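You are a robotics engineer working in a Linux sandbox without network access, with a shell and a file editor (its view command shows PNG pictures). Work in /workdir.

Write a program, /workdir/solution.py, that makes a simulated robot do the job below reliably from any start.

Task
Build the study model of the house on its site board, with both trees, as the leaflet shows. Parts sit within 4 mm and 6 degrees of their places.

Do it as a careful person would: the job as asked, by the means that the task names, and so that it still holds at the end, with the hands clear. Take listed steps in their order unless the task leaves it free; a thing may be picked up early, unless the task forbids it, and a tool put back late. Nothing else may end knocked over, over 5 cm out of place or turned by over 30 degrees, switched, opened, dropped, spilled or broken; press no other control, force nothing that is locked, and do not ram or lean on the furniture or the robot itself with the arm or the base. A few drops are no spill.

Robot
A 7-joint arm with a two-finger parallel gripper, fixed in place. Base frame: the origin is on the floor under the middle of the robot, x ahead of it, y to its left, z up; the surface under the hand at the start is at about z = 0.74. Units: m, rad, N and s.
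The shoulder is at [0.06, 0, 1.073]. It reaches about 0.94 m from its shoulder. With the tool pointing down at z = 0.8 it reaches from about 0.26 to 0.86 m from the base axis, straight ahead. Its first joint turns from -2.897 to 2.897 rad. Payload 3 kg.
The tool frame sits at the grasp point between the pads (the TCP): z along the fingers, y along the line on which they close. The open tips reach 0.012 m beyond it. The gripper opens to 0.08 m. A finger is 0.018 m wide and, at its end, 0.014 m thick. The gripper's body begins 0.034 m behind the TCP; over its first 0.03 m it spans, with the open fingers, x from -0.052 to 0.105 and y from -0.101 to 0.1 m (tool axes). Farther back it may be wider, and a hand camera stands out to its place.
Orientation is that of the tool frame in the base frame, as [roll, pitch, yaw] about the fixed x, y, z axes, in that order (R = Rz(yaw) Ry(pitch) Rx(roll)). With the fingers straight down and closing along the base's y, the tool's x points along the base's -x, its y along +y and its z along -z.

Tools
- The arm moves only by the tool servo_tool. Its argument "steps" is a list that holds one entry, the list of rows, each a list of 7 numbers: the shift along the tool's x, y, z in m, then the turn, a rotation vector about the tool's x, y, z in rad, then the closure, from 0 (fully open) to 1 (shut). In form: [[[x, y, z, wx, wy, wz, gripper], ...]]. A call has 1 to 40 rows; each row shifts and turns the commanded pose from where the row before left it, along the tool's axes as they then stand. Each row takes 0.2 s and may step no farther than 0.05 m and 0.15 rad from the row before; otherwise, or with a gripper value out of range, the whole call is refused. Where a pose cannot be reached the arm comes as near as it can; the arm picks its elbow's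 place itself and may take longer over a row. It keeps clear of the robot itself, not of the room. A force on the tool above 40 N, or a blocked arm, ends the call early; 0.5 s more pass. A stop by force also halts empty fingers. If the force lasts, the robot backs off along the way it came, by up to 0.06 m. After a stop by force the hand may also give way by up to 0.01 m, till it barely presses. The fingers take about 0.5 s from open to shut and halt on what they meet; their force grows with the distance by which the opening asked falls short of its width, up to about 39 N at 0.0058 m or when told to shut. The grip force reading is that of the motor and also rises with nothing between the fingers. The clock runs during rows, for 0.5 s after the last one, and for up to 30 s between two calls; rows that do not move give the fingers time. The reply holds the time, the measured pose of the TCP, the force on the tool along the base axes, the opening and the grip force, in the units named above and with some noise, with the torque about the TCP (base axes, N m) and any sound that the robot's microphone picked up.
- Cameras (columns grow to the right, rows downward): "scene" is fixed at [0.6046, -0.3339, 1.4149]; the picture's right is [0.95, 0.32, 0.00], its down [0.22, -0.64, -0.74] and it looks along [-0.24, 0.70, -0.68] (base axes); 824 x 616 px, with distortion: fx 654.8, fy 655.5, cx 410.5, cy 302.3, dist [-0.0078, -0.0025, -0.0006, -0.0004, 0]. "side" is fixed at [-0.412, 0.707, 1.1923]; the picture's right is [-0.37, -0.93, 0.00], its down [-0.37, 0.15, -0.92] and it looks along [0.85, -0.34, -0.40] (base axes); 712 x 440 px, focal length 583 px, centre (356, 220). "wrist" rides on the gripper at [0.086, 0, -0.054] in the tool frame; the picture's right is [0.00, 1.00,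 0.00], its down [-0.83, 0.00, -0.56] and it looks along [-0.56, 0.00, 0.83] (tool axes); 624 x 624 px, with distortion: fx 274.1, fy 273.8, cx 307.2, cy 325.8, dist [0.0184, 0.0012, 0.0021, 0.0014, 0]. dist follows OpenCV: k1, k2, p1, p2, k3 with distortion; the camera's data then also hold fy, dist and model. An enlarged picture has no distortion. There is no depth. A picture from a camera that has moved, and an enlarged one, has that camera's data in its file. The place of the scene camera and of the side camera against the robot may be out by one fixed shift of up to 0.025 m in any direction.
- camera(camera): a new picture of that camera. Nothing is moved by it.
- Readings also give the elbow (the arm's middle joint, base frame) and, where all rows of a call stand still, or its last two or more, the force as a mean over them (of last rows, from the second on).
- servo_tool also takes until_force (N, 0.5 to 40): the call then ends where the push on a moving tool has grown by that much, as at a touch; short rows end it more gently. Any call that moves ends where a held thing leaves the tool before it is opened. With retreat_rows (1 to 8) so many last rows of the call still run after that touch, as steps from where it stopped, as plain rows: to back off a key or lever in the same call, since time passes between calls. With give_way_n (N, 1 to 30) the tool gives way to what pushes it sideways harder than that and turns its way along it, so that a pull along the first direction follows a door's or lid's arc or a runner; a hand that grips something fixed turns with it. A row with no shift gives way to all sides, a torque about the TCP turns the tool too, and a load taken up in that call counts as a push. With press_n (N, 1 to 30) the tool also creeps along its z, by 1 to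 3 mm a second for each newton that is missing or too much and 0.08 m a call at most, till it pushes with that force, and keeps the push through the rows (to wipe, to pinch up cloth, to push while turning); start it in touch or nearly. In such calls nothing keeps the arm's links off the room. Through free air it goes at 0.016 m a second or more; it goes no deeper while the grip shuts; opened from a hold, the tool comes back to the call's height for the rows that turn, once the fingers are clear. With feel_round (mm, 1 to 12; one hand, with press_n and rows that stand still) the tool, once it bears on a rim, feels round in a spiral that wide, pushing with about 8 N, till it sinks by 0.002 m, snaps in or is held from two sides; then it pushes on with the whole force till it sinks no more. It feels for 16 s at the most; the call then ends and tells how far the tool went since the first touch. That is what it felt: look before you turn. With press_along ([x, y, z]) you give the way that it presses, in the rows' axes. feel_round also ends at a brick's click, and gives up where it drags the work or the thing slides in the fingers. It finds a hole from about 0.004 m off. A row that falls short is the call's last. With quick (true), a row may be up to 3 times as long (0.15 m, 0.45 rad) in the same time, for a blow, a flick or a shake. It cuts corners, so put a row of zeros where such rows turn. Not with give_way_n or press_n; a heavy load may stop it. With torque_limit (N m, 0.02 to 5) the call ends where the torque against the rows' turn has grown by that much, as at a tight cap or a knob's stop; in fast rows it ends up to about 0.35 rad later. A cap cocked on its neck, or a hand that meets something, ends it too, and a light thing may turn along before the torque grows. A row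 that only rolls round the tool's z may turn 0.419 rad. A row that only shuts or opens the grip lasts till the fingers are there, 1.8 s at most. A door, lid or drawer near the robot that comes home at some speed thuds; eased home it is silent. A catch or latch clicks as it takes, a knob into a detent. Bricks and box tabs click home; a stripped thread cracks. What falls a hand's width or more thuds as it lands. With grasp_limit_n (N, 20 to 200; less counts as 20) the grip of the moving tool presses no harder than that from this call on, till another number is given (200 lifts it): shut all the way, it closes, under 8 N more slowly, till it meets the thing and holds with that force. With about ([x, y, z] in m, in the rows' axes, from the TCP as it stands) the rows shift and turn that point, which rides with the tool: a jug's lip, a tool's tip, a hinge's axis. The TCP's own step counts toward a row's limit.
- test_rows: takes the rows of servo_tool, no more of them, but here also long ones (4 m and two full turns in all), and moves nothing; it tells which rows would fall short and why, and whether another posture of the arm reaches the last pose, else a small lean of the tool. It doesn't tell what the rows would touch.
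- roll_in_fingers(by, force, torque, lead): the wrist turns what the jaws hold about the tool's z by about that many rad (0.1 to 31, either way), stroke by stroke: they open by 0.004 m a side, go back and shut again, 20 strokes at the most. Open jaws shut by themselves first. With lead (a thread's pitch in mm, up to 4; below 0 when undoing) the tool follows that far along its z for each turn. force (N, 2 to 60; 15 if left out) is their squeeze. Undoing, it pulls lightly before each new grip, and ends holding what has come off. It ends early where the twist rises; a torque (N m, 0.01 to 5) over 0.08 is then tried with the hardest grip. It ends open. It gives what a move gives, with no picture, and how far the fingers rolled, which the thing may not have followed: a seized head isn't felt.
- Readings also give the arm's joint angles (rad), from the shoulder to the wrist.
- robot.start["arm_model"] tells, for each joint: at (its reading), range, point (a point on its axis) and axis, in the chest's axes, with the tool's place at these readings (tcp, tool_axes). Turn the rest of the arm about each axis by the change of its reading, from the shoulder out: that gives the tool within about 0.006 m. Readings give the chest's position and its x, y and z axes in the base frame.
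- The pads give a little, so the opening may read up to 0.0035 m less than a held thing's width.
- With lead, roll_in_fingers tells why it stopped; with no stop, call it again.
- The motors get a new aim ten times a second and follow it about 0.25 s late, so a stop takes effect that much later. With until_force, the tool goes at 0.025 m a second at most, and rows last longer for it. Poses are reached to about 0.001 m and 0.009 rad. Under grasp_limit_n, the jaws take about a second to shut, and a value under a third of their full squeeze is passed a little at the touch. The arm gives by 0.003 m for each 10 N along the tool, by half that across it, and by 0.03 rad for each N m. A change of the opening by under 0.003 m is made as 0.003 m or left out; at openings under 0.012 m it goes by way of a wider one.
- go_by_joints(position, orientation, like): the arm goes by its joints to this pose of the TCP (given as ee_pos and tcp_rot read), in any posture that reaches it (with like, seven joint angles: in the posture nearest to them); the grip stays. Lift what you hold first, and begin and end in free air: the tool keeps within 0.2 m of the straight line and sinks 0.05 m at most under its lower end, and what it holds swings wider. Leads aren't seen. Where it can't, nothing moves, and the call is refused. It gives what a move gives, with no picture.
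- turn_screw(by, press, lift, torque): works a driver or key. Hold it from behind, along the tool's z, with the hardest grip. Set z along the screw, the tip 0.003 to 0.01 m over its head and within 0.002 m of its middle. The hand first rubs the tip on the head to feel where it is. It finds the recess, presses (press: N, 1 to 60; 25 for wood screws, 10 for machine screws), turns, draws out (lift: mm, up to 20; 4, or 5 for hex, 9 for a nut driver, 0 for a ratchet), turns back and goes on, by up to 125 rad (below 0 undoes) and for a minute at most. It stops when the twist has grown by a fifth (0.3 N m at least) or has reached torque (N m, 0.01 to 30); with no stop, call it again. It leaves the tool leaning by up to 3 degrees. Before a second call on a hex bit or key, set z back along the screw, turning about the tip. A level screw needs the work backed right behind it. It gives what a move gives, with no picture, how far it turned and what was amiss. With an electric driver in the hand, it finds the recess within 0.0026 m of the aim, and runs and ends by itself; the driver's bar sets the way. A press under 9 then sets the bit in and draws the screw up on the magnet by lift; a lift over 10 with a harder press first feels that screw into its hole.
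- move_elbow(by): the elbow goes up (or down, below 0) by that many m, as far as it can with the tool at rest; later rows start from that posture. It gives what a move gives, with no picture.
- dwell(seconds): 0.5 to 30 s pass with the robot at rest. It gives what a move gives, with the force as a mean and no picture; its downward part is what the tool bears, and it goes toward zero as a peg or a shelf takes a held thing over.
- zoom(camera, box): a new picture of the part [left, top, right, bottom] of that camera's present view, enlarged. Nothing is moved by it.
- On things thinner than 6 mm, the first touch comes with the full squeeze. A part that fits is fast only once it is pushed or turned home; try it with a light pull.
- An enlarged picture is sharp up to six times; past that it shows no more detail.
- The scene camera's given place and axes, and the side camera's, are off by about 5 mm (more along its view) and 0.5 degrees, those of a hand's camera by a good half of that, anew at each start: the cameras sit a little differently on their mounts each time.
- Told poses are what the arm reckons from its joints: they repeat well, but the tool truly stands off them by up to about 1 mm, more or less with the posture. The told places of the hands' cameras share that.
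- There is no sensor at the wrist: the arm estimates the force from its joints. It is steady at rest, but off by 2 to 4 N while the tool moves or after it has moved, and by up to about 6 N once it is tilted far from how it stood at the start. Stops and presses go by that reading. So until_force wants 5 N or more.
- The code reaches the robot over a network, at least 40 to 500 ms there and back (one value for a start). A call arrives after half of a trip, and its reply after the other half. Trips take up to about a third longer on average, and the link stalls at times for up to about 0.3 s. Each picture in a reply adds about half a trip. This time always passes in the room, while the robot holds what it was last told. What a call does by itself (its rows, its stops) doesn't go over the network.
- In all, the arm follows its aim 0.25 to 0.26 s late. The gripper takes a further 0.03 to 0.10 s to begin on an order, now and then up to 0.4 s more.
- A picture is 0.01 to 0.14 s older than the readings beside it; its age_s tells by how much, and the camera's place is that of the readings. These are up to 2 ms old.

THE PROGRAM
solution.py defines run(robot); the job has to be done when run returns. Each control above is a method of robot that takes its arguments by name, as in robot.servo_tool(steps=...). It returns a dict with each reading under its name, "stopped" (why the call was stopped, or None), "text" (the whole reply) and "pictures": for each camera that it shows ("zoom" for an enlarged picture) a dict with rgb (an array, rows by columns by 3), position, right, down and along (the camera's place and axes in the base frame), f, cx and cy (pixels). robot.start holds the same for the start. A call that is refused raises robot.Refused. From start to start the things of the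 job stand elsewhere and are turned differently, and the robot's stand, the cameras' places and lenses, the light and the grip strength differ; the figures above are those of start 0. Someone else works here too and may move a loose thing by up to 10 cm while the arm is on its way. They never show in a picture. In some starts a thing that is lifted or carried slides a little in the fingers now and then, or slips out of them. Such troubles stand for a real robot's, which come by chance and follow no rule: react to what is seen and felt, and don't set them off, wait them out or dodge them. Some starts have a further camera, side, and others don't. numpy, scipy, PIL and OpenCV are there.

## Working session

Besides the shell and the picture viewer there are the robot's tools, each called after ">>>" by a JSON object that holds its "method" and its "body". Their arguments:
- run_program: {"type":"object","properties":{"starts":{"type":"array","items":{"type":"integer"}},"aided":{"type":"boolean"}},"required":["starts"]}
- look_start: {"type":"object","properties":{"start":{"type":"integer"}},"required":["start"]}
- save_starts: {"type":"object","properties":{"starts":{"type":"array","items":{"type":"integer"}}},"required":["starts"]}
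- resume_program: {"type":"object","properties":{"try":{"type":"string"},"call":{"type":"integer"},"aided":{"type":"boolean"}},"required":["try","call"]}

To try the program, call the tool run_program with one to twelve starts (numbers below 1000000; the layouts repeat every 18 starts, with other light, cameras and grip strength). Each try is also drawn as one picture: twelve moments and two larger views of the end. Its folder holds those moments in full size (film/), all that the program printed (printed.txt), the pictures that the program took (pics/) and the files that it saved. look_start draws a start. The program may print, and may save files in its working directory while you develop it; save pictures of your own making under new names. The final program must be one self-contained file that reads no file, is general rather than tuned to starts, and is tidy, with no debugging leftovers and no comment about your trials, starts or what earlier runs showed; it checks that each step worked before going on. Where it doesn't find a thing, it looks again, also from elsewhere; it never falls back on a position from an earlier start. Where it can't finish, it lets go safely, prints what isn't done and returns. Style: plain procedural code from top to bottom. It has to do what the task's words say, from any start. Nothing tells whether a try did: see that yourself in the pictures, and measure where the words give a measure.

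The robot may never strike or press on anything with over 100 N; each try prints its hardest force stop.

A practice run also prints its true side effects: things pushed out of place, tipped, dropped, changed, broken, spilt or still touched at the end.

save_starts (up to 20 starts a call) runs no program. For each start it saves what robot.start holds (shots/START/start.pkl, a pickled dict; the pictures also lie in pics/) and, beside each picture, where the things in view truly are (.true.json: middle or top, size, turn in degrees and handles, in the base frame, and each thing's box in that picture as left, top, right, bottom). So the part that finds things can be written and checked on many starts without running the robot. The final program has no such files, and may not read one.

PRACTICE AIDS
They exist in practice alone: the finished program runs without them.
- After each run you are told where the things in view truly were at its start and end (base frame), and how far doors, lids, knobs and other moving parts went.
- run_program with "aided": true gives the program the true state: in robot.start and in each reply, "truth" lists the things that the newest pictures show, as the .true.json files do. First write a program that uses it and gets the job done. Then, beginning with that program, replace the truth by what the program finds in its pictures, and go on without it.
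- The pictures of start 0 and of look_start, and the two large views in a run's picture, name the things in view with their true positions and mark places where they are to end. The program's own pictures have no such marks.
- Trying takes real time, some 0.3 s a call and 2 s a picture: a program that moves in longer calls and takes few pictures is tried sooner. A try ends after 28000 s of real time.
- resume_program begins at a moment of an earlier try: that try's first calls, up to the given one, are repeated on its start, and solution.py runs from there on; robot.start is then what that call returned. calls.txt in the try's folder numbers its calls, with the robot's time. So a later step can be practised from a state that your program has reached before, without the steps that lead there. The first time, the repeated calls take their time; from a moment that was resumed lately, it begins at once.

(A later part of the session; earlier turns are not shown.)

```bash
cd /workdir && ls && wc -l src/*.py && cat src/a_math.py src/b_shape.py src/c_kit.py
```

```text
build.py
dev
lg
mont.py
pics
runs
shots
solution.py
src
src_bak1
start0
t1.py
t10.py
t11.py
t12.py
t2.py
t3.py
t4.py
t5.py
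t6.py
t7.py
t8.py
t9.py
v1.py
   66 src/a_math.py
  125 src/b_shape.py
   85 src/c_kit.py
  182 src/d_fit.py
  158 src/e_arm.py
  238 src/f_see.py
  182 src/g_find.py
  140 src/h_hold.py
  365 src/i_job.py
 1541 total
"""Builds the study model of the house on its site board, in the order of the leaflet."""
import functools
import itertools

import cv2
import numpy as np
from numpy.linalg import inv, norm
from scipy.spatial.transform import Rotation

MM = 0.001
PI = np.pi
UP = np.array([0.0, 0.0, 1.0])
TABLE_HEIGHT = 0.74
WIDEST = 0.08
HAND_SIGMA = (0.4 * MM, 0.4 * MM, 0.4 * MM, 0.001, 0.001, 0.001)
ON_A_TOP = (10 * MM, 10 * MM, 0, 0, 0, 0.15)
IN_THE_FINGERS = (4 * MM, 0.5 * MM, 4 * MM, 0.03, 0.1, 0.03)
SURE = 0.66
PLAY = 7 * MM
HOVER = 15 * MM


# ---------------------------------------------------------------- poses

def pose(R=np.eye(3), p=(0, 0, 0)):
    T = np.eye(4)
    T[:3, :3] = R
    T[:3, 3] = p
    return T


def shift(x=0.0, y=0.0, z=0.0):
    return pose(p=(x, y, z))


def turn(x=0.0, y=0.0, z=0.0):
    return pose(cv2.Rodrigues(np.array([x, y, z], float))[0])


def rotvec(R):
    return Rotation.from_matrix(R[:3, :3]).as_rotvec()


def from_six(d):
    return shift(*d[:3]) @ turn(*d[3:])


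def to_six(T):
    return np.r_[T[:3, 3], rotvec(T)]


def apply(T, points):
    return np.asarray(points) @ T[:3, :3].T + T[:3, 3]


def wrap(angle):
    return (angle + PI) % (2 * PI) - PI


def yaw_of(T):
    return np.arctan2(T[1, 0], T[0, 0])


def unit(v):
    return v / np.maximum(norm(v, axis=-1, keepdims=True), 1e-12)


# ---------------------------------------------------------------- shapes

def inside(shape, points, margin=0.0):
    """Tells which points, given in the shape's own frame, lie in its material."""
    def in_box(box, grow):
        return np.all((points > box[0] - grow) & (points < box[1] + grow), axis=-1)

    def in_rod(rod, grow):
        x, y, radius, low, high = rod
        return ((np.hypot(points[..., 0] - x, points[..., 1] - y) < radius + grow)
                & (points[..., 2] > low - grow) & (points[..., 2] < high + grow))

    hit = np.zeros(points.shape[:-1], bool)
    for box in shape["boxes"]:
        hit |= in_box(box, margin)
    for rod in shape["rods"]:
        hit |= in_rod(rod, margin)
    for height, radius in shape["balls"]:
        hit |= norm(points - height * UP, axis=-1) < radius + margin
    for box in shape["cuts"]:
        hit &= ~in_box(box, -margin)
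    for hole in shape["holes"]:
        hit &= ~in_rod(hole, -margin)
    return hit


def spaced(low, high, step):
    count = max(1, int((high - low) / step + 0.37))
    return low + (np.arange(count) + 0.5) * (high - low) / count


def edge_rows(points, along, first, second, bevel, colour, rounded=False):
    """Rows of edge samples: place, direction, the normals of both faces, bevel, colour, roundness, edge number."""
    rows = np.zeros((len(points), 16))
    rows[:, 0:3], rows[:, 3:6], rows[:, 6:9], rows[:, 9:12] = points, along, first, second
    rows[:, 12:15] = bevel, list(COLOURS).index(colour), rounded
    return rows


def box_edges(shape, box, bevel, colour, step):
    """Samples those edges of a box that are outer edges of the whole shape."""
    rows = []
    axes = np.eye(3)
    quadrants = np.array([[1, 1], [1, -1], [-1, 1], [-1, -1]])
    for a, b, c in ((0, 1, 2), (1, 2, 0), (2, 0, 1)):
        for i, j in itertools.product((0, 1), repeat=2):
            run = spaced(box[0, a] + 0.8 * MM, box[1, a] - 0.8 * MM, step)
            points = np.outer(run, axes[a]) + box[i, b] * axes[b] + box[j, c] * axes[c]
            filled = inside(shape, points[:, None] + 0.1 * MM * quadrants @ axes[[b, c]])
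            keep = filled.sum(1) == 1
            side = -quadrants[filled.argmax(1)][keep]
            rows.append(edge_rows(points[keep], axes[a], side[:, :1] * axes[b], side[:, 1:] * axes[c], bevel, colour))
    return rows


def box_faces(box, step):
    """Samples the faces of a box: rows of place and normal."""
    rows = []
    for axis, side in itertools.product(range(3), (0, 1)):
        runs = [[box[side, k]] if k == axis else spaced(box[0, k], box[1, k], step) for k in range(3)]
        points = np.array(list(itertools.product(*runs)))
        rows.append(np.c_[points, np.tile(np.eye(3)[axis] * (2 * side - 1), (len(points), 1))])
    return np.vstack(rows)


def ring(count, offset=0.0):
    angles = (np.arange(count) + offset) * 2 * PI / count
    return np.c_[np.cos(angles), np.sin(angles), np.zeros(count)]


def make_shape(colours, boxes=(), cuts=(), holes=(), rods=(), balls=(), paint=(), bevel=1.0, step=2.0, symmetry=1):
    """Makes a shape from measures in mm.

    A box or cut is (x, y, length, width, bottom, top), a rod or hole (x, y, radius, bottom, top), a ball
    (height, radius) and a patch of blue paint (x, y, length, width, height). The last colour is that of
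    the last solid.
    """
    def corners(items):
        return np.array([[[x - a / 2, y - b / 2, low], [x + a / 2, y + b / 2, high]]
                         for x, y, a, b, low, high in items]).reshape(-1, 2, 3) * MM

    shape = {"boxes": corners(boxes), "cuts": corners(cuts), "holes": np.reshape(holes, (-1, 5)) * MM,
             "rods": np.reshape(rods, (-1, 5)) * MM, "balls": np.reshape(balls, (-1, 2)) * MM, "symmetry": symmetry}
    step, bevel, main = step * MM, bevel * MM, colours[0]
    edges, faces = [], []
    for number, box in enumerate(shape["boxes"]):
        colour = colours[-1] if number == len(boxes) - 1 else main
        edges += box_edges(shape, box, bevel, colour, step)
        faces.append((box_faces(box, 2 * step), colour))
    for box in shape["cuts"]:
        edges += box_edges(shape, box, 0, main, 0.6 * step)
    for x, y, radius, low, high in shape["holes"]:
        out = ring(16)
        edges.append(edge_rows(out * radius + [x, y, high], np.cross(UP, out), UP, -out, 0, main))
        if low <= 0:
            edges.append(edge_rows(out * radius + [x, y, low], np.cross(UP, out), -UP, -out, 0, main))
    for x, y, radius, low, high in shape["rods"]:
        middles = [[x, y, z] for z in spaced(low + MM, high - 2 * MM, step)]
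        edges.append(np.vstack([edge_rows(ring(32) * radius + middle, UP, ring(32, -0.5), ring(32, 0.5), 0, main, True)
                                for middle in middles]))
        faces += [(np.c_[ring(8) * radius + middle, ring(8)], main) for middle in middles]
        out = ring(16)
        z, normal = (low, -UP) if low <= 0 else (high, UP)
        edges.append(edge_rows(out * radius + [x, y, z], np.cross(UP, out), normal, out, bevel, main))
    for height, radius in shape["balls"]:
        out = np.vstack([ring(12) * np.sqrt(1 - z * z) + z * UP for z in spaced(-1, 1, 0.2)])
        faces.append((np.c_[out * radius + height * UP, out], colours[-1]))
    skin = np.vstack([np.c_[rows, np.full(len(rows), list(COLOURS).index(colour))] for rows, colour in faces])
    for x, y, a, b, z in paint:
        patch = corners([(x, y, a, b, z - 9, z)])
        rows = np.vstack(box_edges(dict(shape, boxes=patch), patch[0], 0, "blue", step))
        edges.append(rows[rows[:, 2] > (z - 0.1) * MM])
        skin[inside(dict(shape, boxes=patch), skin[:, :3], 0.1 * MM), 6] = list(COLOURS).index("blue")
    below, above = skin[:, :3] - 0.1 * MM * skin[:, 3:6], skin[:, :3] + 0.1 * MM * skin[:, 3:6]
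    shape["skin"] = skin[inside(shape, below) & ~inside(shape, above)]
    shape["edges"] = np.vstack(edges)
    shape["edges"][:, 15] = np.repeat(1 + np.arange(len(edges)), [len(rows) for rows in edges])
    points = shape["points"] = np.vstack([shape["edges"][:, :3], shape["skin"][:, :3]])
    shape["bounds"] = np.array([points.min(0), points.max(0)])
    shape["middle"] = shape["bounds"].mean(0)
    shape["centre"] = shape["skin"][:, :3].mean(0)
    shape["radius"] = norm(points - shape["middle"], axis=1).max()
    return shape



# ---------------------------------------------------------------- the kit and the leaflet's steps

# Colours as (log red/green, log blue/green, log brightness) against the board's, each with its spread.
COLOURS = {
    "board": (0.0, 0.0, -0.05, 0.04, 0.05, 0.3),
    "rack": (0.035, 0.0, -0.35, 0.04, 0.05, 0.3),
    "pine": (-0.025, 0.0, -0.08, 0.045, 0.06, 0.33),
    "beam": (0.2, -0.065, -0.6, 0.06, 0.065, 0.35),
    "red": (0.5, 0.03, -0.65, 0.11, 0.06, 0.35),
    "blue": (-0.41, 0.315, -0.18, 0.09, 0.05, 0.3),
    "white": (-0.085, 0.165, 0.03, 0.035, 0.045, 0.27),
    "grey": (-0.115, 0.215, -0.13, 0.03, 0.035, 0.22),
    "dark": (-0.155, 0.245, -0.8, 0.035, 0.035, 0.2),
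    "leaf": (-0.41, -0.26, -0.48, 0.06, 0.08, 0.33),
    "table": (-0.34, 0.1, -0.66, 0.065, 0.045, 0.35),
}
TABLE = list(COLOURS).index("table")
TO_HUES = np.array([[1, 0, 1 / 3], [-1, -1, 1 / 3], [0, 1, 1 / 3]], np.float32)
SHAPES = {
    "site board": make_shape(
        ["board"], [(0, 0, 280, 190, 0, 18)],
        cuts=[(-100, 42, 12.6, 48.6, 8, 18), (-36, 60, 80.6, 12.6, 8, 18), (42, 13.5, 48.6, 12.6, 8, 18),
              (-45, 26, 12.6, 12.6, 8, 18), (56, 56, 12.6, 12.6, 8, 18), (26, -72, 12.6, 12.6, 8, 18),
              (58, -72, 12.6, 12.6, 8, 18), (-21, -40, 66.6, 26.6, 8, 18)],
        holes=[(113, 30, 5.3, 8, 18), (-110, -60, 5.3, 8, 18)], paint=[(106.5, -45, 43, 70, 18.05)], step=3),
    "leaflet": make_shape(["white"], [(0, 148, 425, 296, 0, 3)], bevel=0.1, step=6),
    "wall rack": make_shape(
        ["rack"], [(0, 0, 170, 190, 0, 16)], step=3,
        cuts=[(0, 70, 81.6, 13.6, 6, 16)] + [(x, y, 49.6, 13.6, 6, 16) for x in (-42, 42) for y in (0, -70)]),
    "column rack": make_shape(
        ["rack"], [(0, 0, 110, 160, 0, 16)], step=3, holes=[(x, 58, 5.4, 6, 16) for x in (-33, 33)],
        cuts=[(x, y, 13.6, 13.6, 6, 16) for x in (-25, 25) for y in (-60, -5)]),
    "red wall": make_shape(["red"], [(0, 0, 48, 12, 0, 64)], bevel=0.8, symmetry=2),
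    "blue wall": make_shape(["blue"], [(0, 0, 48, 12, 0, 64)], bevel=0.8, symmetry=2),
    "window wall": make_shape(
        ["white"], [(0, 0, 80, 12, 0, 64)], cuts=[(x, 0, 20, 12.01, 28, 50) for x in (-18, 18)], bevel=0.8, symmetry=2),
    "notched wall": make_shape(
        ["white"], [(0, 0, 48, 12, 0, 52)], bevel=0.8, symmetry=2,
        cuts=[(0, 0, 16, 12.01, 17, 36)] + [(x, 0, 10.6, 12.01, 47, 52.01) for x in (-15, 15)]),
    "column": make_shape(["pine"], [(0, 0, 12, 12, 0, 64)], rods=[(0, 0, 2.9, 64, 72.6)], bevel=0.8, symmetry=4),
    "staircase": make_shape(
        ["pine"], [(-29 + 8 * k, 0, 8, 26, 0, 17 + 8.5 * k) for k in range(7)] + [(28, 0, 10, 26, 0, 76.2)], bevel=0.7),
    "long slab": make_shape(
        ["grey"], [(0, 0, 180, 56, 0, 12)], cuts=[(x, 0, 12.6, 48.6, 5, 12) for x in (-65, 45)],
        holes=[(-25, -16, 3.3, -0.01, 12), (76, 14, 3.3, -0.01, 12)], bevel=0.75),
    "terrace slab": make_shape(
        ["grey"], [(0, 0, 56, 98, 0, 12)], holes=[(x, -36, 3.3, -0.01, 12) for x in (-16, 16)], bevel=0.75),
    "beam": make_shape(
        ["beam"], [(0, 0, 144, 10, 0, 16)], cuts=[(x, 0, 12.6, 10.01, -0.01, 4) for x in (-55, 55)],
        bevel=0.7, symmetry=2),
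    "roof": make_shape(
        ["dark", "blue"], [(0, 0, 96.2, 18.8, 0, 11), (0, 0, 156, 56, 11, 20), (0, 0, 50, 22, 20, 33.5)], symmetry=2),
    "tree": make_shape(["pine", "leaf"], rods=[(0, 0, 5, 0, 50)], balls=[(58.3, 18)], bevel=0.8, symmetry=24),
}
FURNISHINGS = ("leaflet", "wall rack", "column rack")
LEAFLET_LEAN = np.radians(60.6)

# The places that the racks offer: the rack, what it holds, x and y in mm.
RACK_SLOTS = ([("wall rack", "wall", x, y) for x, y in ((0, 70), (-42, 0), (42, 0), (-42, -70), (42, -70))]
              + [("column rack", "column", x, y) for x in (-25, 25) for y in (-60, -5)])
RACK_FLOOR = 6 * MM

# The leaflet: each part, its foot on the board (mm), its turn (degrees) and the earlier steps that it fits into.
STEPS = [
    ("blue wall", 42, 13.5, 8, 0, ()),
    ("red wall", -100, 42, 8, 90, ()),
    ("window wall", -36, 60, 8, 0, ()),
    ("column", -45, 26, 8, 0, ()),
    ("column", 56, 56, 8, 0, ()),
    ("column", 26, -72, 8, 0, ()),
    ("column", 58, -72, 8, 0, ()),
    ("staircase", -21, -40, 8, 0, ()),
    ("long slab", -20, 42, 72, 0, (3, 4)),
    ("terrace slab", 42, -36, 72, 0, (5, 6)),
    ("notched wall", -85, 42, 77, 90, (8,)),
    ("notched wall", 25, 42, 77, 90, (8,)),
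    ("beam", -30, 27, 120, 0, (10, 11)),
    ("beam", -30, 57, 120, 0, (10, 11)),
    ("roof", -30, 42, 125, 0, (12, 13)),
    ("tree", 113, 30, 8, 0, ()),
    ("tree", -110, -60, 8, 0, ()),
]
PARTS = [step[0] for step in STEPS]
```

```bash
cd /workdir && cat src/d_fit.py src/e_arm.py
```

```text
# ---------------------------------------------------------------- fitting shapes to pictures
#
# A link is a pose with an uncertainty. The pose of a thing or a camera is the product of a chain of links.
# A thing is {"kind", "chain"}; a view is a picture with the chain of its camera.

def link(T, sigma=(0, 0, 0, 0, 0, 0)):
    return {"T": T.copy(), "prior": T.copy(), "sigma": np.array(sigma, float)}


def where(item):
    T = np.eye(4)
    for one in item["chain"]:
        T = T @ one["T"]
    return T


def project(view, points):
    local = apply(inv(where(view)), points)
    depth = np.maximum(local[..., 2], 1e-4)
    return local[..., :2] / depth[..., None] * view["f"] + view["centre"], depth


def in_picture(view, pixels, border=2):
    height, width = view["size"]
    return np.all((pixels > border) & (pixels < [width - 1 - border, height - 1 - border]), axis=-1)


def sample(image, pixels):
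    pixels = np.clip(pixels, -9999, 9999).astype(np.float32)
    return cv2.remap(image, pixels[..., 0], pixels[..., 1], cv2.INTER_LINEAR, borderMode=cv2.BORDER_REPLICATE)


def ray_spans(boxes, start, rays):
    """Where each ray enters and leaves each box, as fractions of its length."""
    rays = np.where(np.abs(rays) < 1e-9, 1e-9, rays)
    a = (boxes[:, 0] - start) / rays[:, None]
    b = (boxes[:, 1] - start) / rays[:, None]
    return np.minimum(a, b).max(2), np.maximum(a, b).min(2)


def hidden(eye, points, solids):
    """Tells which points are hidden from the eye by the solids, a list of (shape, pose, margin)."""
    covered = np.zeros(len(points), bool)
    for shape, T, margin in solids:
        start = apply(inv(T), eye)
        rays = (points - eye) @ T[:3, :3]
        length = norm(rays, axis=1)
        part = np.clip(rays @ (shape["middle"] - start) / length ** 2, 0, 1)
        near = norm(start + part[:, None] * rays - shape["middle"], axis=1) < shape["radius"] + abs(margin)
        if not near.any():
            continue
        rays, length = rays[near], length[near]
        boxes = list(shape["boxes"])
        for x, y, radius, low, high in shape["rods"]:
            half = radius * (0.9 if margin > 0 else 0.68)
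            boxes.append(np.array([[x - half, y - half, low], [x + half, y + half, high]]))
        enter, leave = ray_spans(np.array(boxes) + [[-margin], [margin]], start, rays)
        leave = np.minimum(leave, 1 - (0.3 * MM + 2 * max(margin, 0)) / length[:, None])
        hit = (enter < leave) & (enter > 0)
        if len(shape["cuts"]) and margin <= 0:
            cut_enter, cut_leave = ray_spans(shape["cuts"] + [[margin], [-margin]], start, rays)
            hit &= ~((cut_enter[:, None] <= enter[..., None]) & (cut_leave[:, None] >= leave[..., None])).any(2)
        hit = hit.any(1)
        for height, radius in shape["balls"]:
            part = np.clip(rays @ (height * UP - start) / length ** 2, 0, 1)
            hit |= norm(start + part[:, None] * rays - height * UP, axis=1) < radius + margin
        covered[near] |= hit
    return covered


def solids_for(view, thing, others):
    """All that may hide a part of the thing in this view: itself, the other things and the robot."""
    solids = [(SHAPES[thing["kind"]], where(thing), -0.1 * MM)]
    solids += [(SHAPES[other["kind"]], where(other), 0.4 * MM) for other in others if other is not thing]
    return solids + view["robot"]


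def outline(view, thing, others):
    """The samples of a thing's edges that the view shows, with their pixels and outward normals there."""
    shape, T, camera = SHAPES[thing["kind"]], where(thing), where(view)
    eye = apply(inv(T), camera[:3, 3])
    rows = shape["edges"]
    for height, radius in shape["balls"]:
        towards = eye - height * UP
        sine = radius / norm(towards)
        side = unit(np.cross(towards, [0.6, 0.8, 0.01]))
        axes = np.array([side, np.cross(unit(towards), side), unit(towards)])
        out = (ring(48) * np.sqrt(1 - sine ** 2) + sine * UP) @ axes
        rim = edge_rows(out * radius + height * UP, np.cross(axes[2], out), axes[2], out - axes[2], 0, "leaf", True)
        rows = np.vstack([rows, rim])
    sight = unit(eye - rows[:, :3])
    first, second = (sight * rows[:, 6:9]).sum(1), (sight * rows[:, 9:12]).sum(1)
    crease = (first > 0) & (second > 0)
    keep = ((first > 0) | (second > 0)) & ~(crease & (rows[:, 14] > 0))
    share = np.where(crease, 0.5, (first > 0) == (first + second > 0))[:, None]
    local = rows[:, :3] - rows[:, 12:13] * (share * rows[:, 6:9] + (1 - share) * rows[:, 9:12])
    points = apply(T, local)
    pixels, depth = project(view, points)
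    keep &= in_picture(view, pixels, 3)
    keep[keep] = ~hidden(camera[:3, 3], apply(T, rows[keep, :3]), solids_for(view, thing, others))
    rows, points, pixels, scale = rows[keep], points[keep], pixels[keep], view["f"] / depth[keep]
    along = project(view, points + 0.1 * MM * rows[:, 3:6] @ T[:3, :3].T)[0] - pixels
    outward = project(view, points + 0.1 * MM * (rows[:, 6:9] + rows[:, 9:12]) @ T[:3, :3].T)[0] - pixels
    normal = unit(along)[:, ::-1] * [1, -1]
    normal *= np.where((normal * outward).sum(1) < 0, -1, 1)[:, None]
    return {"local": local[keep], "pixels": pixels, "normal": normal, "along": along * 10, "scale": scale,
            "crease": crease[keep], "vague": crease[keep] * rows[:, 12], "colour": rows[:, 13].astype(int),
            "edge": np.unique(rows[:, 15], return_inverse=True)[1]}


def find_edges(view, line, reach):
    """Looks across each edge sample for steps in colour. Adds the best few offsets and their strengths."""
    span = np.maximum(reach * line["scale"], 2.5)
    stride = max(0.5, span.max() / 40)
    count = int(span.max() / stride) + 5
    offsets = np.arange(-count, count + 1) * stride
    across = line["pixels"][:, None] + offsets[:, None] * line["normal"][:, None]
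    profile = sum(sample(view["image"], across + k * line["along"][:, None]) for k in np.linspace(-0.8, 0.8, 7)) / 7
    profile = cv2.GaussianBlur(profile, (7, 1), 1.2)
    slope = norm(profile[:, 2:] - profile[:, :-2], axis=2) * max(1.0, 1.3 / stride)
    before, middle, after = slope[:, :-2], slope[:, 1:-1], slope[:, 2:]
    places = offsets[2:-2] + 0.5 * stride * (after - before) / np.maximum(2 * middle - before - after, 1e-6)
    strength = np.where((middle > before) & (middle >= after) & (np.abs(places) < span[:, None]), middle, 0)
    strength = np.maximum(strength - 0.004, 0)
    quality = strength / (strength + 0.015) * np.sqrt(strength / (strength.max(1, keepdims=True) + 1e-9))
    best = np.arange(len(places))[:, None], np.argsort(-quality, axis=1)[:, :4]
    inner = profile[best[0], np.maximum(best[1] + 2 - max(2, int(2 / stride)), 0)]
    own = np.maximum(likeness(view, inner, line["colour"][:, None]), line["crease"][:, None])
    line.update(offsets=places[best], strength=strength[best], quality=quality[best] * (0.25 + 0.75 * own))
    return line


def edge_equations(view, thing, line, free, width):
    """The weighted linear equations that pull the thing's outline onto the edges found in one view.

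    Light and blur shift an edge as a whole, so its samples share one error besides their own.
    """
    camera = where(view)
    points = apply(where(thing), line["local"])
    pixels, depth = project(view, points)
    misses = line["offsets"] - ((pixels - line["pixels"]) * line["normal"]).sum(1)[:, None]
    tolerance = np.hypot(0.5, (width + line["vague"]) * line["scale"])[:, None]
    weights = line["quality"] / (1 + (misses / tolerance) ** 2) ** 2
    chosen = (np.arange(len(points)), weights.argmax(1))
    sigma = np.hypot(0.8, (0.15 * MM + width + 0.5 * line["vague"]) * line["scale"])
    weight = np.sqrt(weights[chosen] * np.minimum(norm(line["along"], axis=1) / (MM * line["scale"]), 1)) / sigma
    pull = np.c_[line["normal"] * view["f"], -((pixels - view["centre"]) * line["normal"]).sum(1)]
    pull = pull / depth[:, None] @ camera[:3, :3].T
    jacobian = np.zeros((len(points), 6 * len(free)))
    for sign, chain in ((1, thing["chain"]), (-1, view["chain"])):
        frame = np.eye(4)
        for one in chain:
            frame = frame @ one["T"]
            for number in (k for k, other in enumerate(free) if other is one):
                moment = np.cross(points - frame[:3, 3], pull)
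                jacobian[:, 6 * number:6 * number + 6] += sign * np.c_[pull @ frame[:3, :3], moment @ frame[:3, :3]]
    rows = np.c_[jacobian, misses[chosen]] * weight[:, None]
    members = (line["edge"] == np.arange(line["edge"].max() + 1)[:, None]) * weight
    total = (members @ weight)[line["edge"]] + 1e-12
    shared = np.hypot(0.2, (0.1 * MM + 0.3 * line["vague"]) * line["scale"])
    rows -= ((1 - 1 / np.sqrt(1 + shared ** 2 * total)) * weight / total)[:, None] * (members @ rows)[line["edge"]]
    return rows[:, :-1], rows[:, -1]


def fit(views, things, free, others, reaches):
    """Moves the free links until the things' outlines lie on the views' edges. Returns their covariance."""
    stiffness = np.concatenate([1 / np.maximum(one["sigma"], 1e-7) ** 2 for one in free])
    for reach in reaches:
        lines = [(view, thing, outline(view, thing, others)) for view in views for thing in things]
        lines = [(view, thing, find_edges(view, line, reach * MM)) for view, thing, line in lines if len(line["local"])]
        for width in (0.6, 0.4, 0.25, 0.15, 0.15):
            matrix = np.diag(stiffness)
            vector = stiffness * np.concatenate([to_six(inv(one["T"]) @ one["prior"]) for one in free])
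            for view, thing, line in lines:
                jacobian, misses = edge_equations(view, thing, line, free, width * reach * MM)
                matrix += jacobian.T @ jacobian
                vector += jacobian.T @ misses
            for one, step in zip(free, np.linalg.solve(matrix, vector).reshape(-1, 6)):
                one["T"] = one["T"] @ from_six(step)
    return inv(matrix)



# ---------------------------------------------------------------- moving the arm

def solid(boxes):
    """A bare shape, good for hiding things and for keeping clear of them."""
    boxes = np.reshape(boxes, (-1, 2, 3))
    low, high = boxes[:, 0].min(0), boxes[:, 1].max(0)
    corners = np.array([corner for box in boxes for corner in itertools.product(*box.T)])
    return {"boxes": boxes, "cuts": (), "rods": (), "balls": (), "corners": corners,
            "bounds": np.array([low, high]), "middle": (low + high) / 2, "radius": norm(high - low) / 2}


@functools.lru_cache(maxsize=None)
def hand_shape(opening):
    """The gripper's body, the box and the camera on it, the wrist and both fingers, in the tool frame."""
    half = opening / 2 / MM
    boxes = [(-18, -104, -41, 18, 104, -34), (-34, -104, -112, 34, 104, -40), (-54, -25, -103, -30, 25, -48),
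             (30, -22, -132, 113, 22, -35), (-60, -102, -330, 60, 60, -110)]
    for width, thickness, low, high in ((9, 14, -8, 12), (10, 18, -15, -8), (11, 22, -22, -15), (11, 28, -34, -22)):
        boxes += [(-width, half, low, width, half + thickness, high), (-width, -half - thickness, low, width, -half, high)]
    return solid(np.array(boxes) * MM)


def robot_solids(job):
    """The hand and the arm as they stand, as far as they may hide things."""
    joints = [job["shoulder"] - 0.35 * UP, job["shoulder"], np.array(job["reading"]["elbow"]),
              apply(job["hand"], -0.21 * UP)]
    solids = [(hand_shape(round(job["reading"]["opening"], 3)), job["hand"], 1 * MM)]
    for start, end in zip(joints, joints[1:]):
        along = unit(end - start)
        side = unit(np.cross(along, [0.01, 0.02, 1.0]))
        limb = solid([-0.085, -0.085, -0.05, 0.085, 0.085, norm(end - start)])
        solids.append((limb, pose(np.c_[side, np.cross(along, side), along], start), 1 * MM))
    return solids


def take_reading(job, reply, free_air=True):
    """Takes in a reply. Rows count from the commanded pose, which is never told: a filter keeps track of it."""
    hand = pose(Rotation.from_euler("xyz", reply["tcp_rot"]).as_matrix(), reply["ee_pos"])
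    job.update(reading=reply, hand=hand, hand_link=link(hand, HAND_SIGMA))
    if job["held"]:
        job["held"]["chain"][0] = job["hand_link"]
    scatter = np.diag([0.4 * MM] * 3 + [0.003] * 3) ** 2
    miss = np.r_[hand[:3, 3] - job["aim"][:3, 3], rotvec(hand @ inv(job["aim"]))]
    if reply["stopped"] or (free_air and (norm(miss[:3]) > 4 * MM or norm(miss[3:]) > 0.03)):
        job.update(aim=hand, aim_doubt=4 * scatter)
    elif free_air:
        gain = job["aim_doubt"] @ inv(job["aim_doubt"] + scatter)
        step = gain @ miss
        job["aim"] = pose(turn(*step[3:])[:3, :3] @ job["aim"][:3, :3], job["aim"][:3, 3] + step[:3])
        job["aim_doubt"] = job["aim_doubt"] - gain @ job["aim_doubt"] + 0.002 * scatter


def rows_through(job, poses, stride=None):
    """The rows that lead through the poses; with a stride, they are cut short enough to be run."""
    rows, last = [], job["aim"]
    for T in poses:
        step = to_six(inv(last) @ T)
        count = 1 + int(max(norm(step[:3]) / stride, norm(step[3:]) / 0.145)) if stride else 1
        between = [from_six(step * k / count) for k in range(count + 1)]
        rows += [to_six(inv(a) @ b).tolist() + [job["closure"]] for a, b in zip(between, between[1:])]
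        last = T
    return rows


def move(job, poses, stride=0.048, free_air=True, **options):
    """Moves the tool through the poses. Tells whether it got there without a stop."""
    rows = rows_through(job, poses, stride)
    lever = np.eye(6)
    lever[:3, 3:] = np.cross(poses[-1][:3, 3] - job["aim"][:3, 3], np.eye(3))
    for first in range(0, len(rows), 40):
        reply = job["robot"].servo_tool(steps=[rows[first:first + 40]], **options)
        if reply["stopped"]:
            note(job, "STOP", reply["stopped"], reply["ee_pos"], reply["contact_force"], reply["opening"])  #dbg
            break
    job.update(aim=poses[-1], aim_doubt=lever @ job["aim_doubt"] @ lever.T)
    take_reading(job, reply, free_air)
    return not reply["stopped"]


def set_fingers(job, opening):
    job["closure"] = float(np.clip(1 - opening / WIDEST, 0, 1))
    take_reading(job, job["robot"].servo_tool(steps=[[[0.0] * 6 + [job["closure"]]]]), free_air=False)


def in_reach(job, poses):
    try:
        reply = job["robot"].test_rows(steps=[rows_through(job, poses)])
    except job["robot"].Refused:
        note(job, "test refused")  #dbg
        return False
    if reply.get("would fall short"): note(job, "short:", len(poses), reply["would fall short"][:200])  #dbg
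    return not reply.get("would fall short")


def to_polar(job, T):
    """A tool pose as bearing and distance from the shoulder, height, the wrist's roll and the tool's lean."""
    offset = T[..., :2, 3] - job["shoulder"][:2]
    bearing = np.arctan2(offset[..., 1], offset[..., 0])
    heading = np.arctan2(-T[..., 1, 0] - T[..., 0, 1], T[..., 1, 1] - T[..., 0, 0])
    roll = wrap(bearing - heading - job["rolls"].mean()) + job["rolls"].mean()
    lean = np.arccos(np.clip(-T[..., 2, 2], -1, 1)) / np.maximum(np.hypot(T[..., 2, 0], T[..., 2, 1]), 1e-6)
    return np.stack([bearing, norm(offset, axis=-1), T[..., 2, 3], roll, -lean * T[..., 2, 1], lean * T[..., 2, 0]], -1)


def from_polar(job, bearing, distance, height, roll, lean_x=0.0, lean_y=0.0):
    return (shift(*job["shoulder"][:2]) @ turn(z=bearing) @ shift(distance, 0, height)
            @ turn(z=-roll) @ turn(y=PI) @ turn(lean_x, lean_y))


def obstacles(job, without=()):
    """Points on all that the hand must not meet."""
    clouds = [apply(where(thing), SHAPES[thing["kind"]]["points"]) for thing in job["things"]
              if thing["chain"] and not any(thing is other for other in without)]
    clouds += [camera["T"][:3, 3] + 0.05 * ring(8) + z * UP for camera in job["fixed"].values() for z in (-0.04, 0.04)]
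    return np.vstack(clouds)


def gap(points, shape, T, most=0.03):
    """The room between the points and a bare shape, up to the given most."""
    local = apply(inv(T), points)
    for axis in (2, 0, 1):
        local = local[np.abs(local[:, axis] - shape["middle"][axis]) < np.ptp(shape["bounds"][:, axis]) / 2 + most]
    for low, high in shape["boxes"]:
        beyond = np.maximum(np.maximum(low - local, local - high), 0)
        most = min(most, np.sqrt(np.einsum("ij,ij->i", beyond, beyond).min(initial=1)))
    return most


def route(job, start, goal, points=None, bodies=()):
    """The way up, round the shoulder at the lowest clear height, and down. Bodies are (shape, pose in the hand)."""
    a, b = to_polar(job, start), to_polar(job, goal)
    length = norm(start[:2, 3] - goal[:2, 3])
    share = np.linspace(0, 1, 4 + 3 * int(max(length / 0.09, norm(a[3:] - b[3:]) / 0.56)))
    way = a + share[:, None] * (b - a)
    pull = np.clip(np.minimum(share, 1 - share) * length / 0.2, 0, 1)
    way[:, 1] += pull * (np.clip(way[:, 1], 0.36, 0.6) - way[:, 1])
    way[:, 2] = max(a[2], b[2])
    for place in way:
        while place[2] < job["table"] + 0.4 and any(
                gap(points, shape, from_polar(job, *place) @ T, 0.02) < 0.019 for shape, T in bodies):
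            way[:, 2] += 0.01
    across = [from_polar(job, *place) for place in way[::3]]
    return across[:1] + across + across[-1:] + [goal]


def moving_bodies(job):
    bodies = [(hand_shape(WIDEST), np.eye(4))]
    if job["held"]:
        bodies.append((solid(SHAPES[job["held"]["kind"]]["bounds"]), inv(job["hand"]) @ where(job["held"])))
    return bodies + [(hand_shape(0.03), np.eye(4)), (hand_shape(0.0), np.eye(4))]


def travel(job, goal):
    """Takes the hand to a pose in free air. Tells whether it arrived."""
    way = route(job, job["aim"], goal, obstacles(job, [job["held"]]), moving_bodies(job))
    return in_reach(job, way) and move(job, way) and norm(job["hand"][:3, 3] - goal[:3, 3]) < 5 * MM
```

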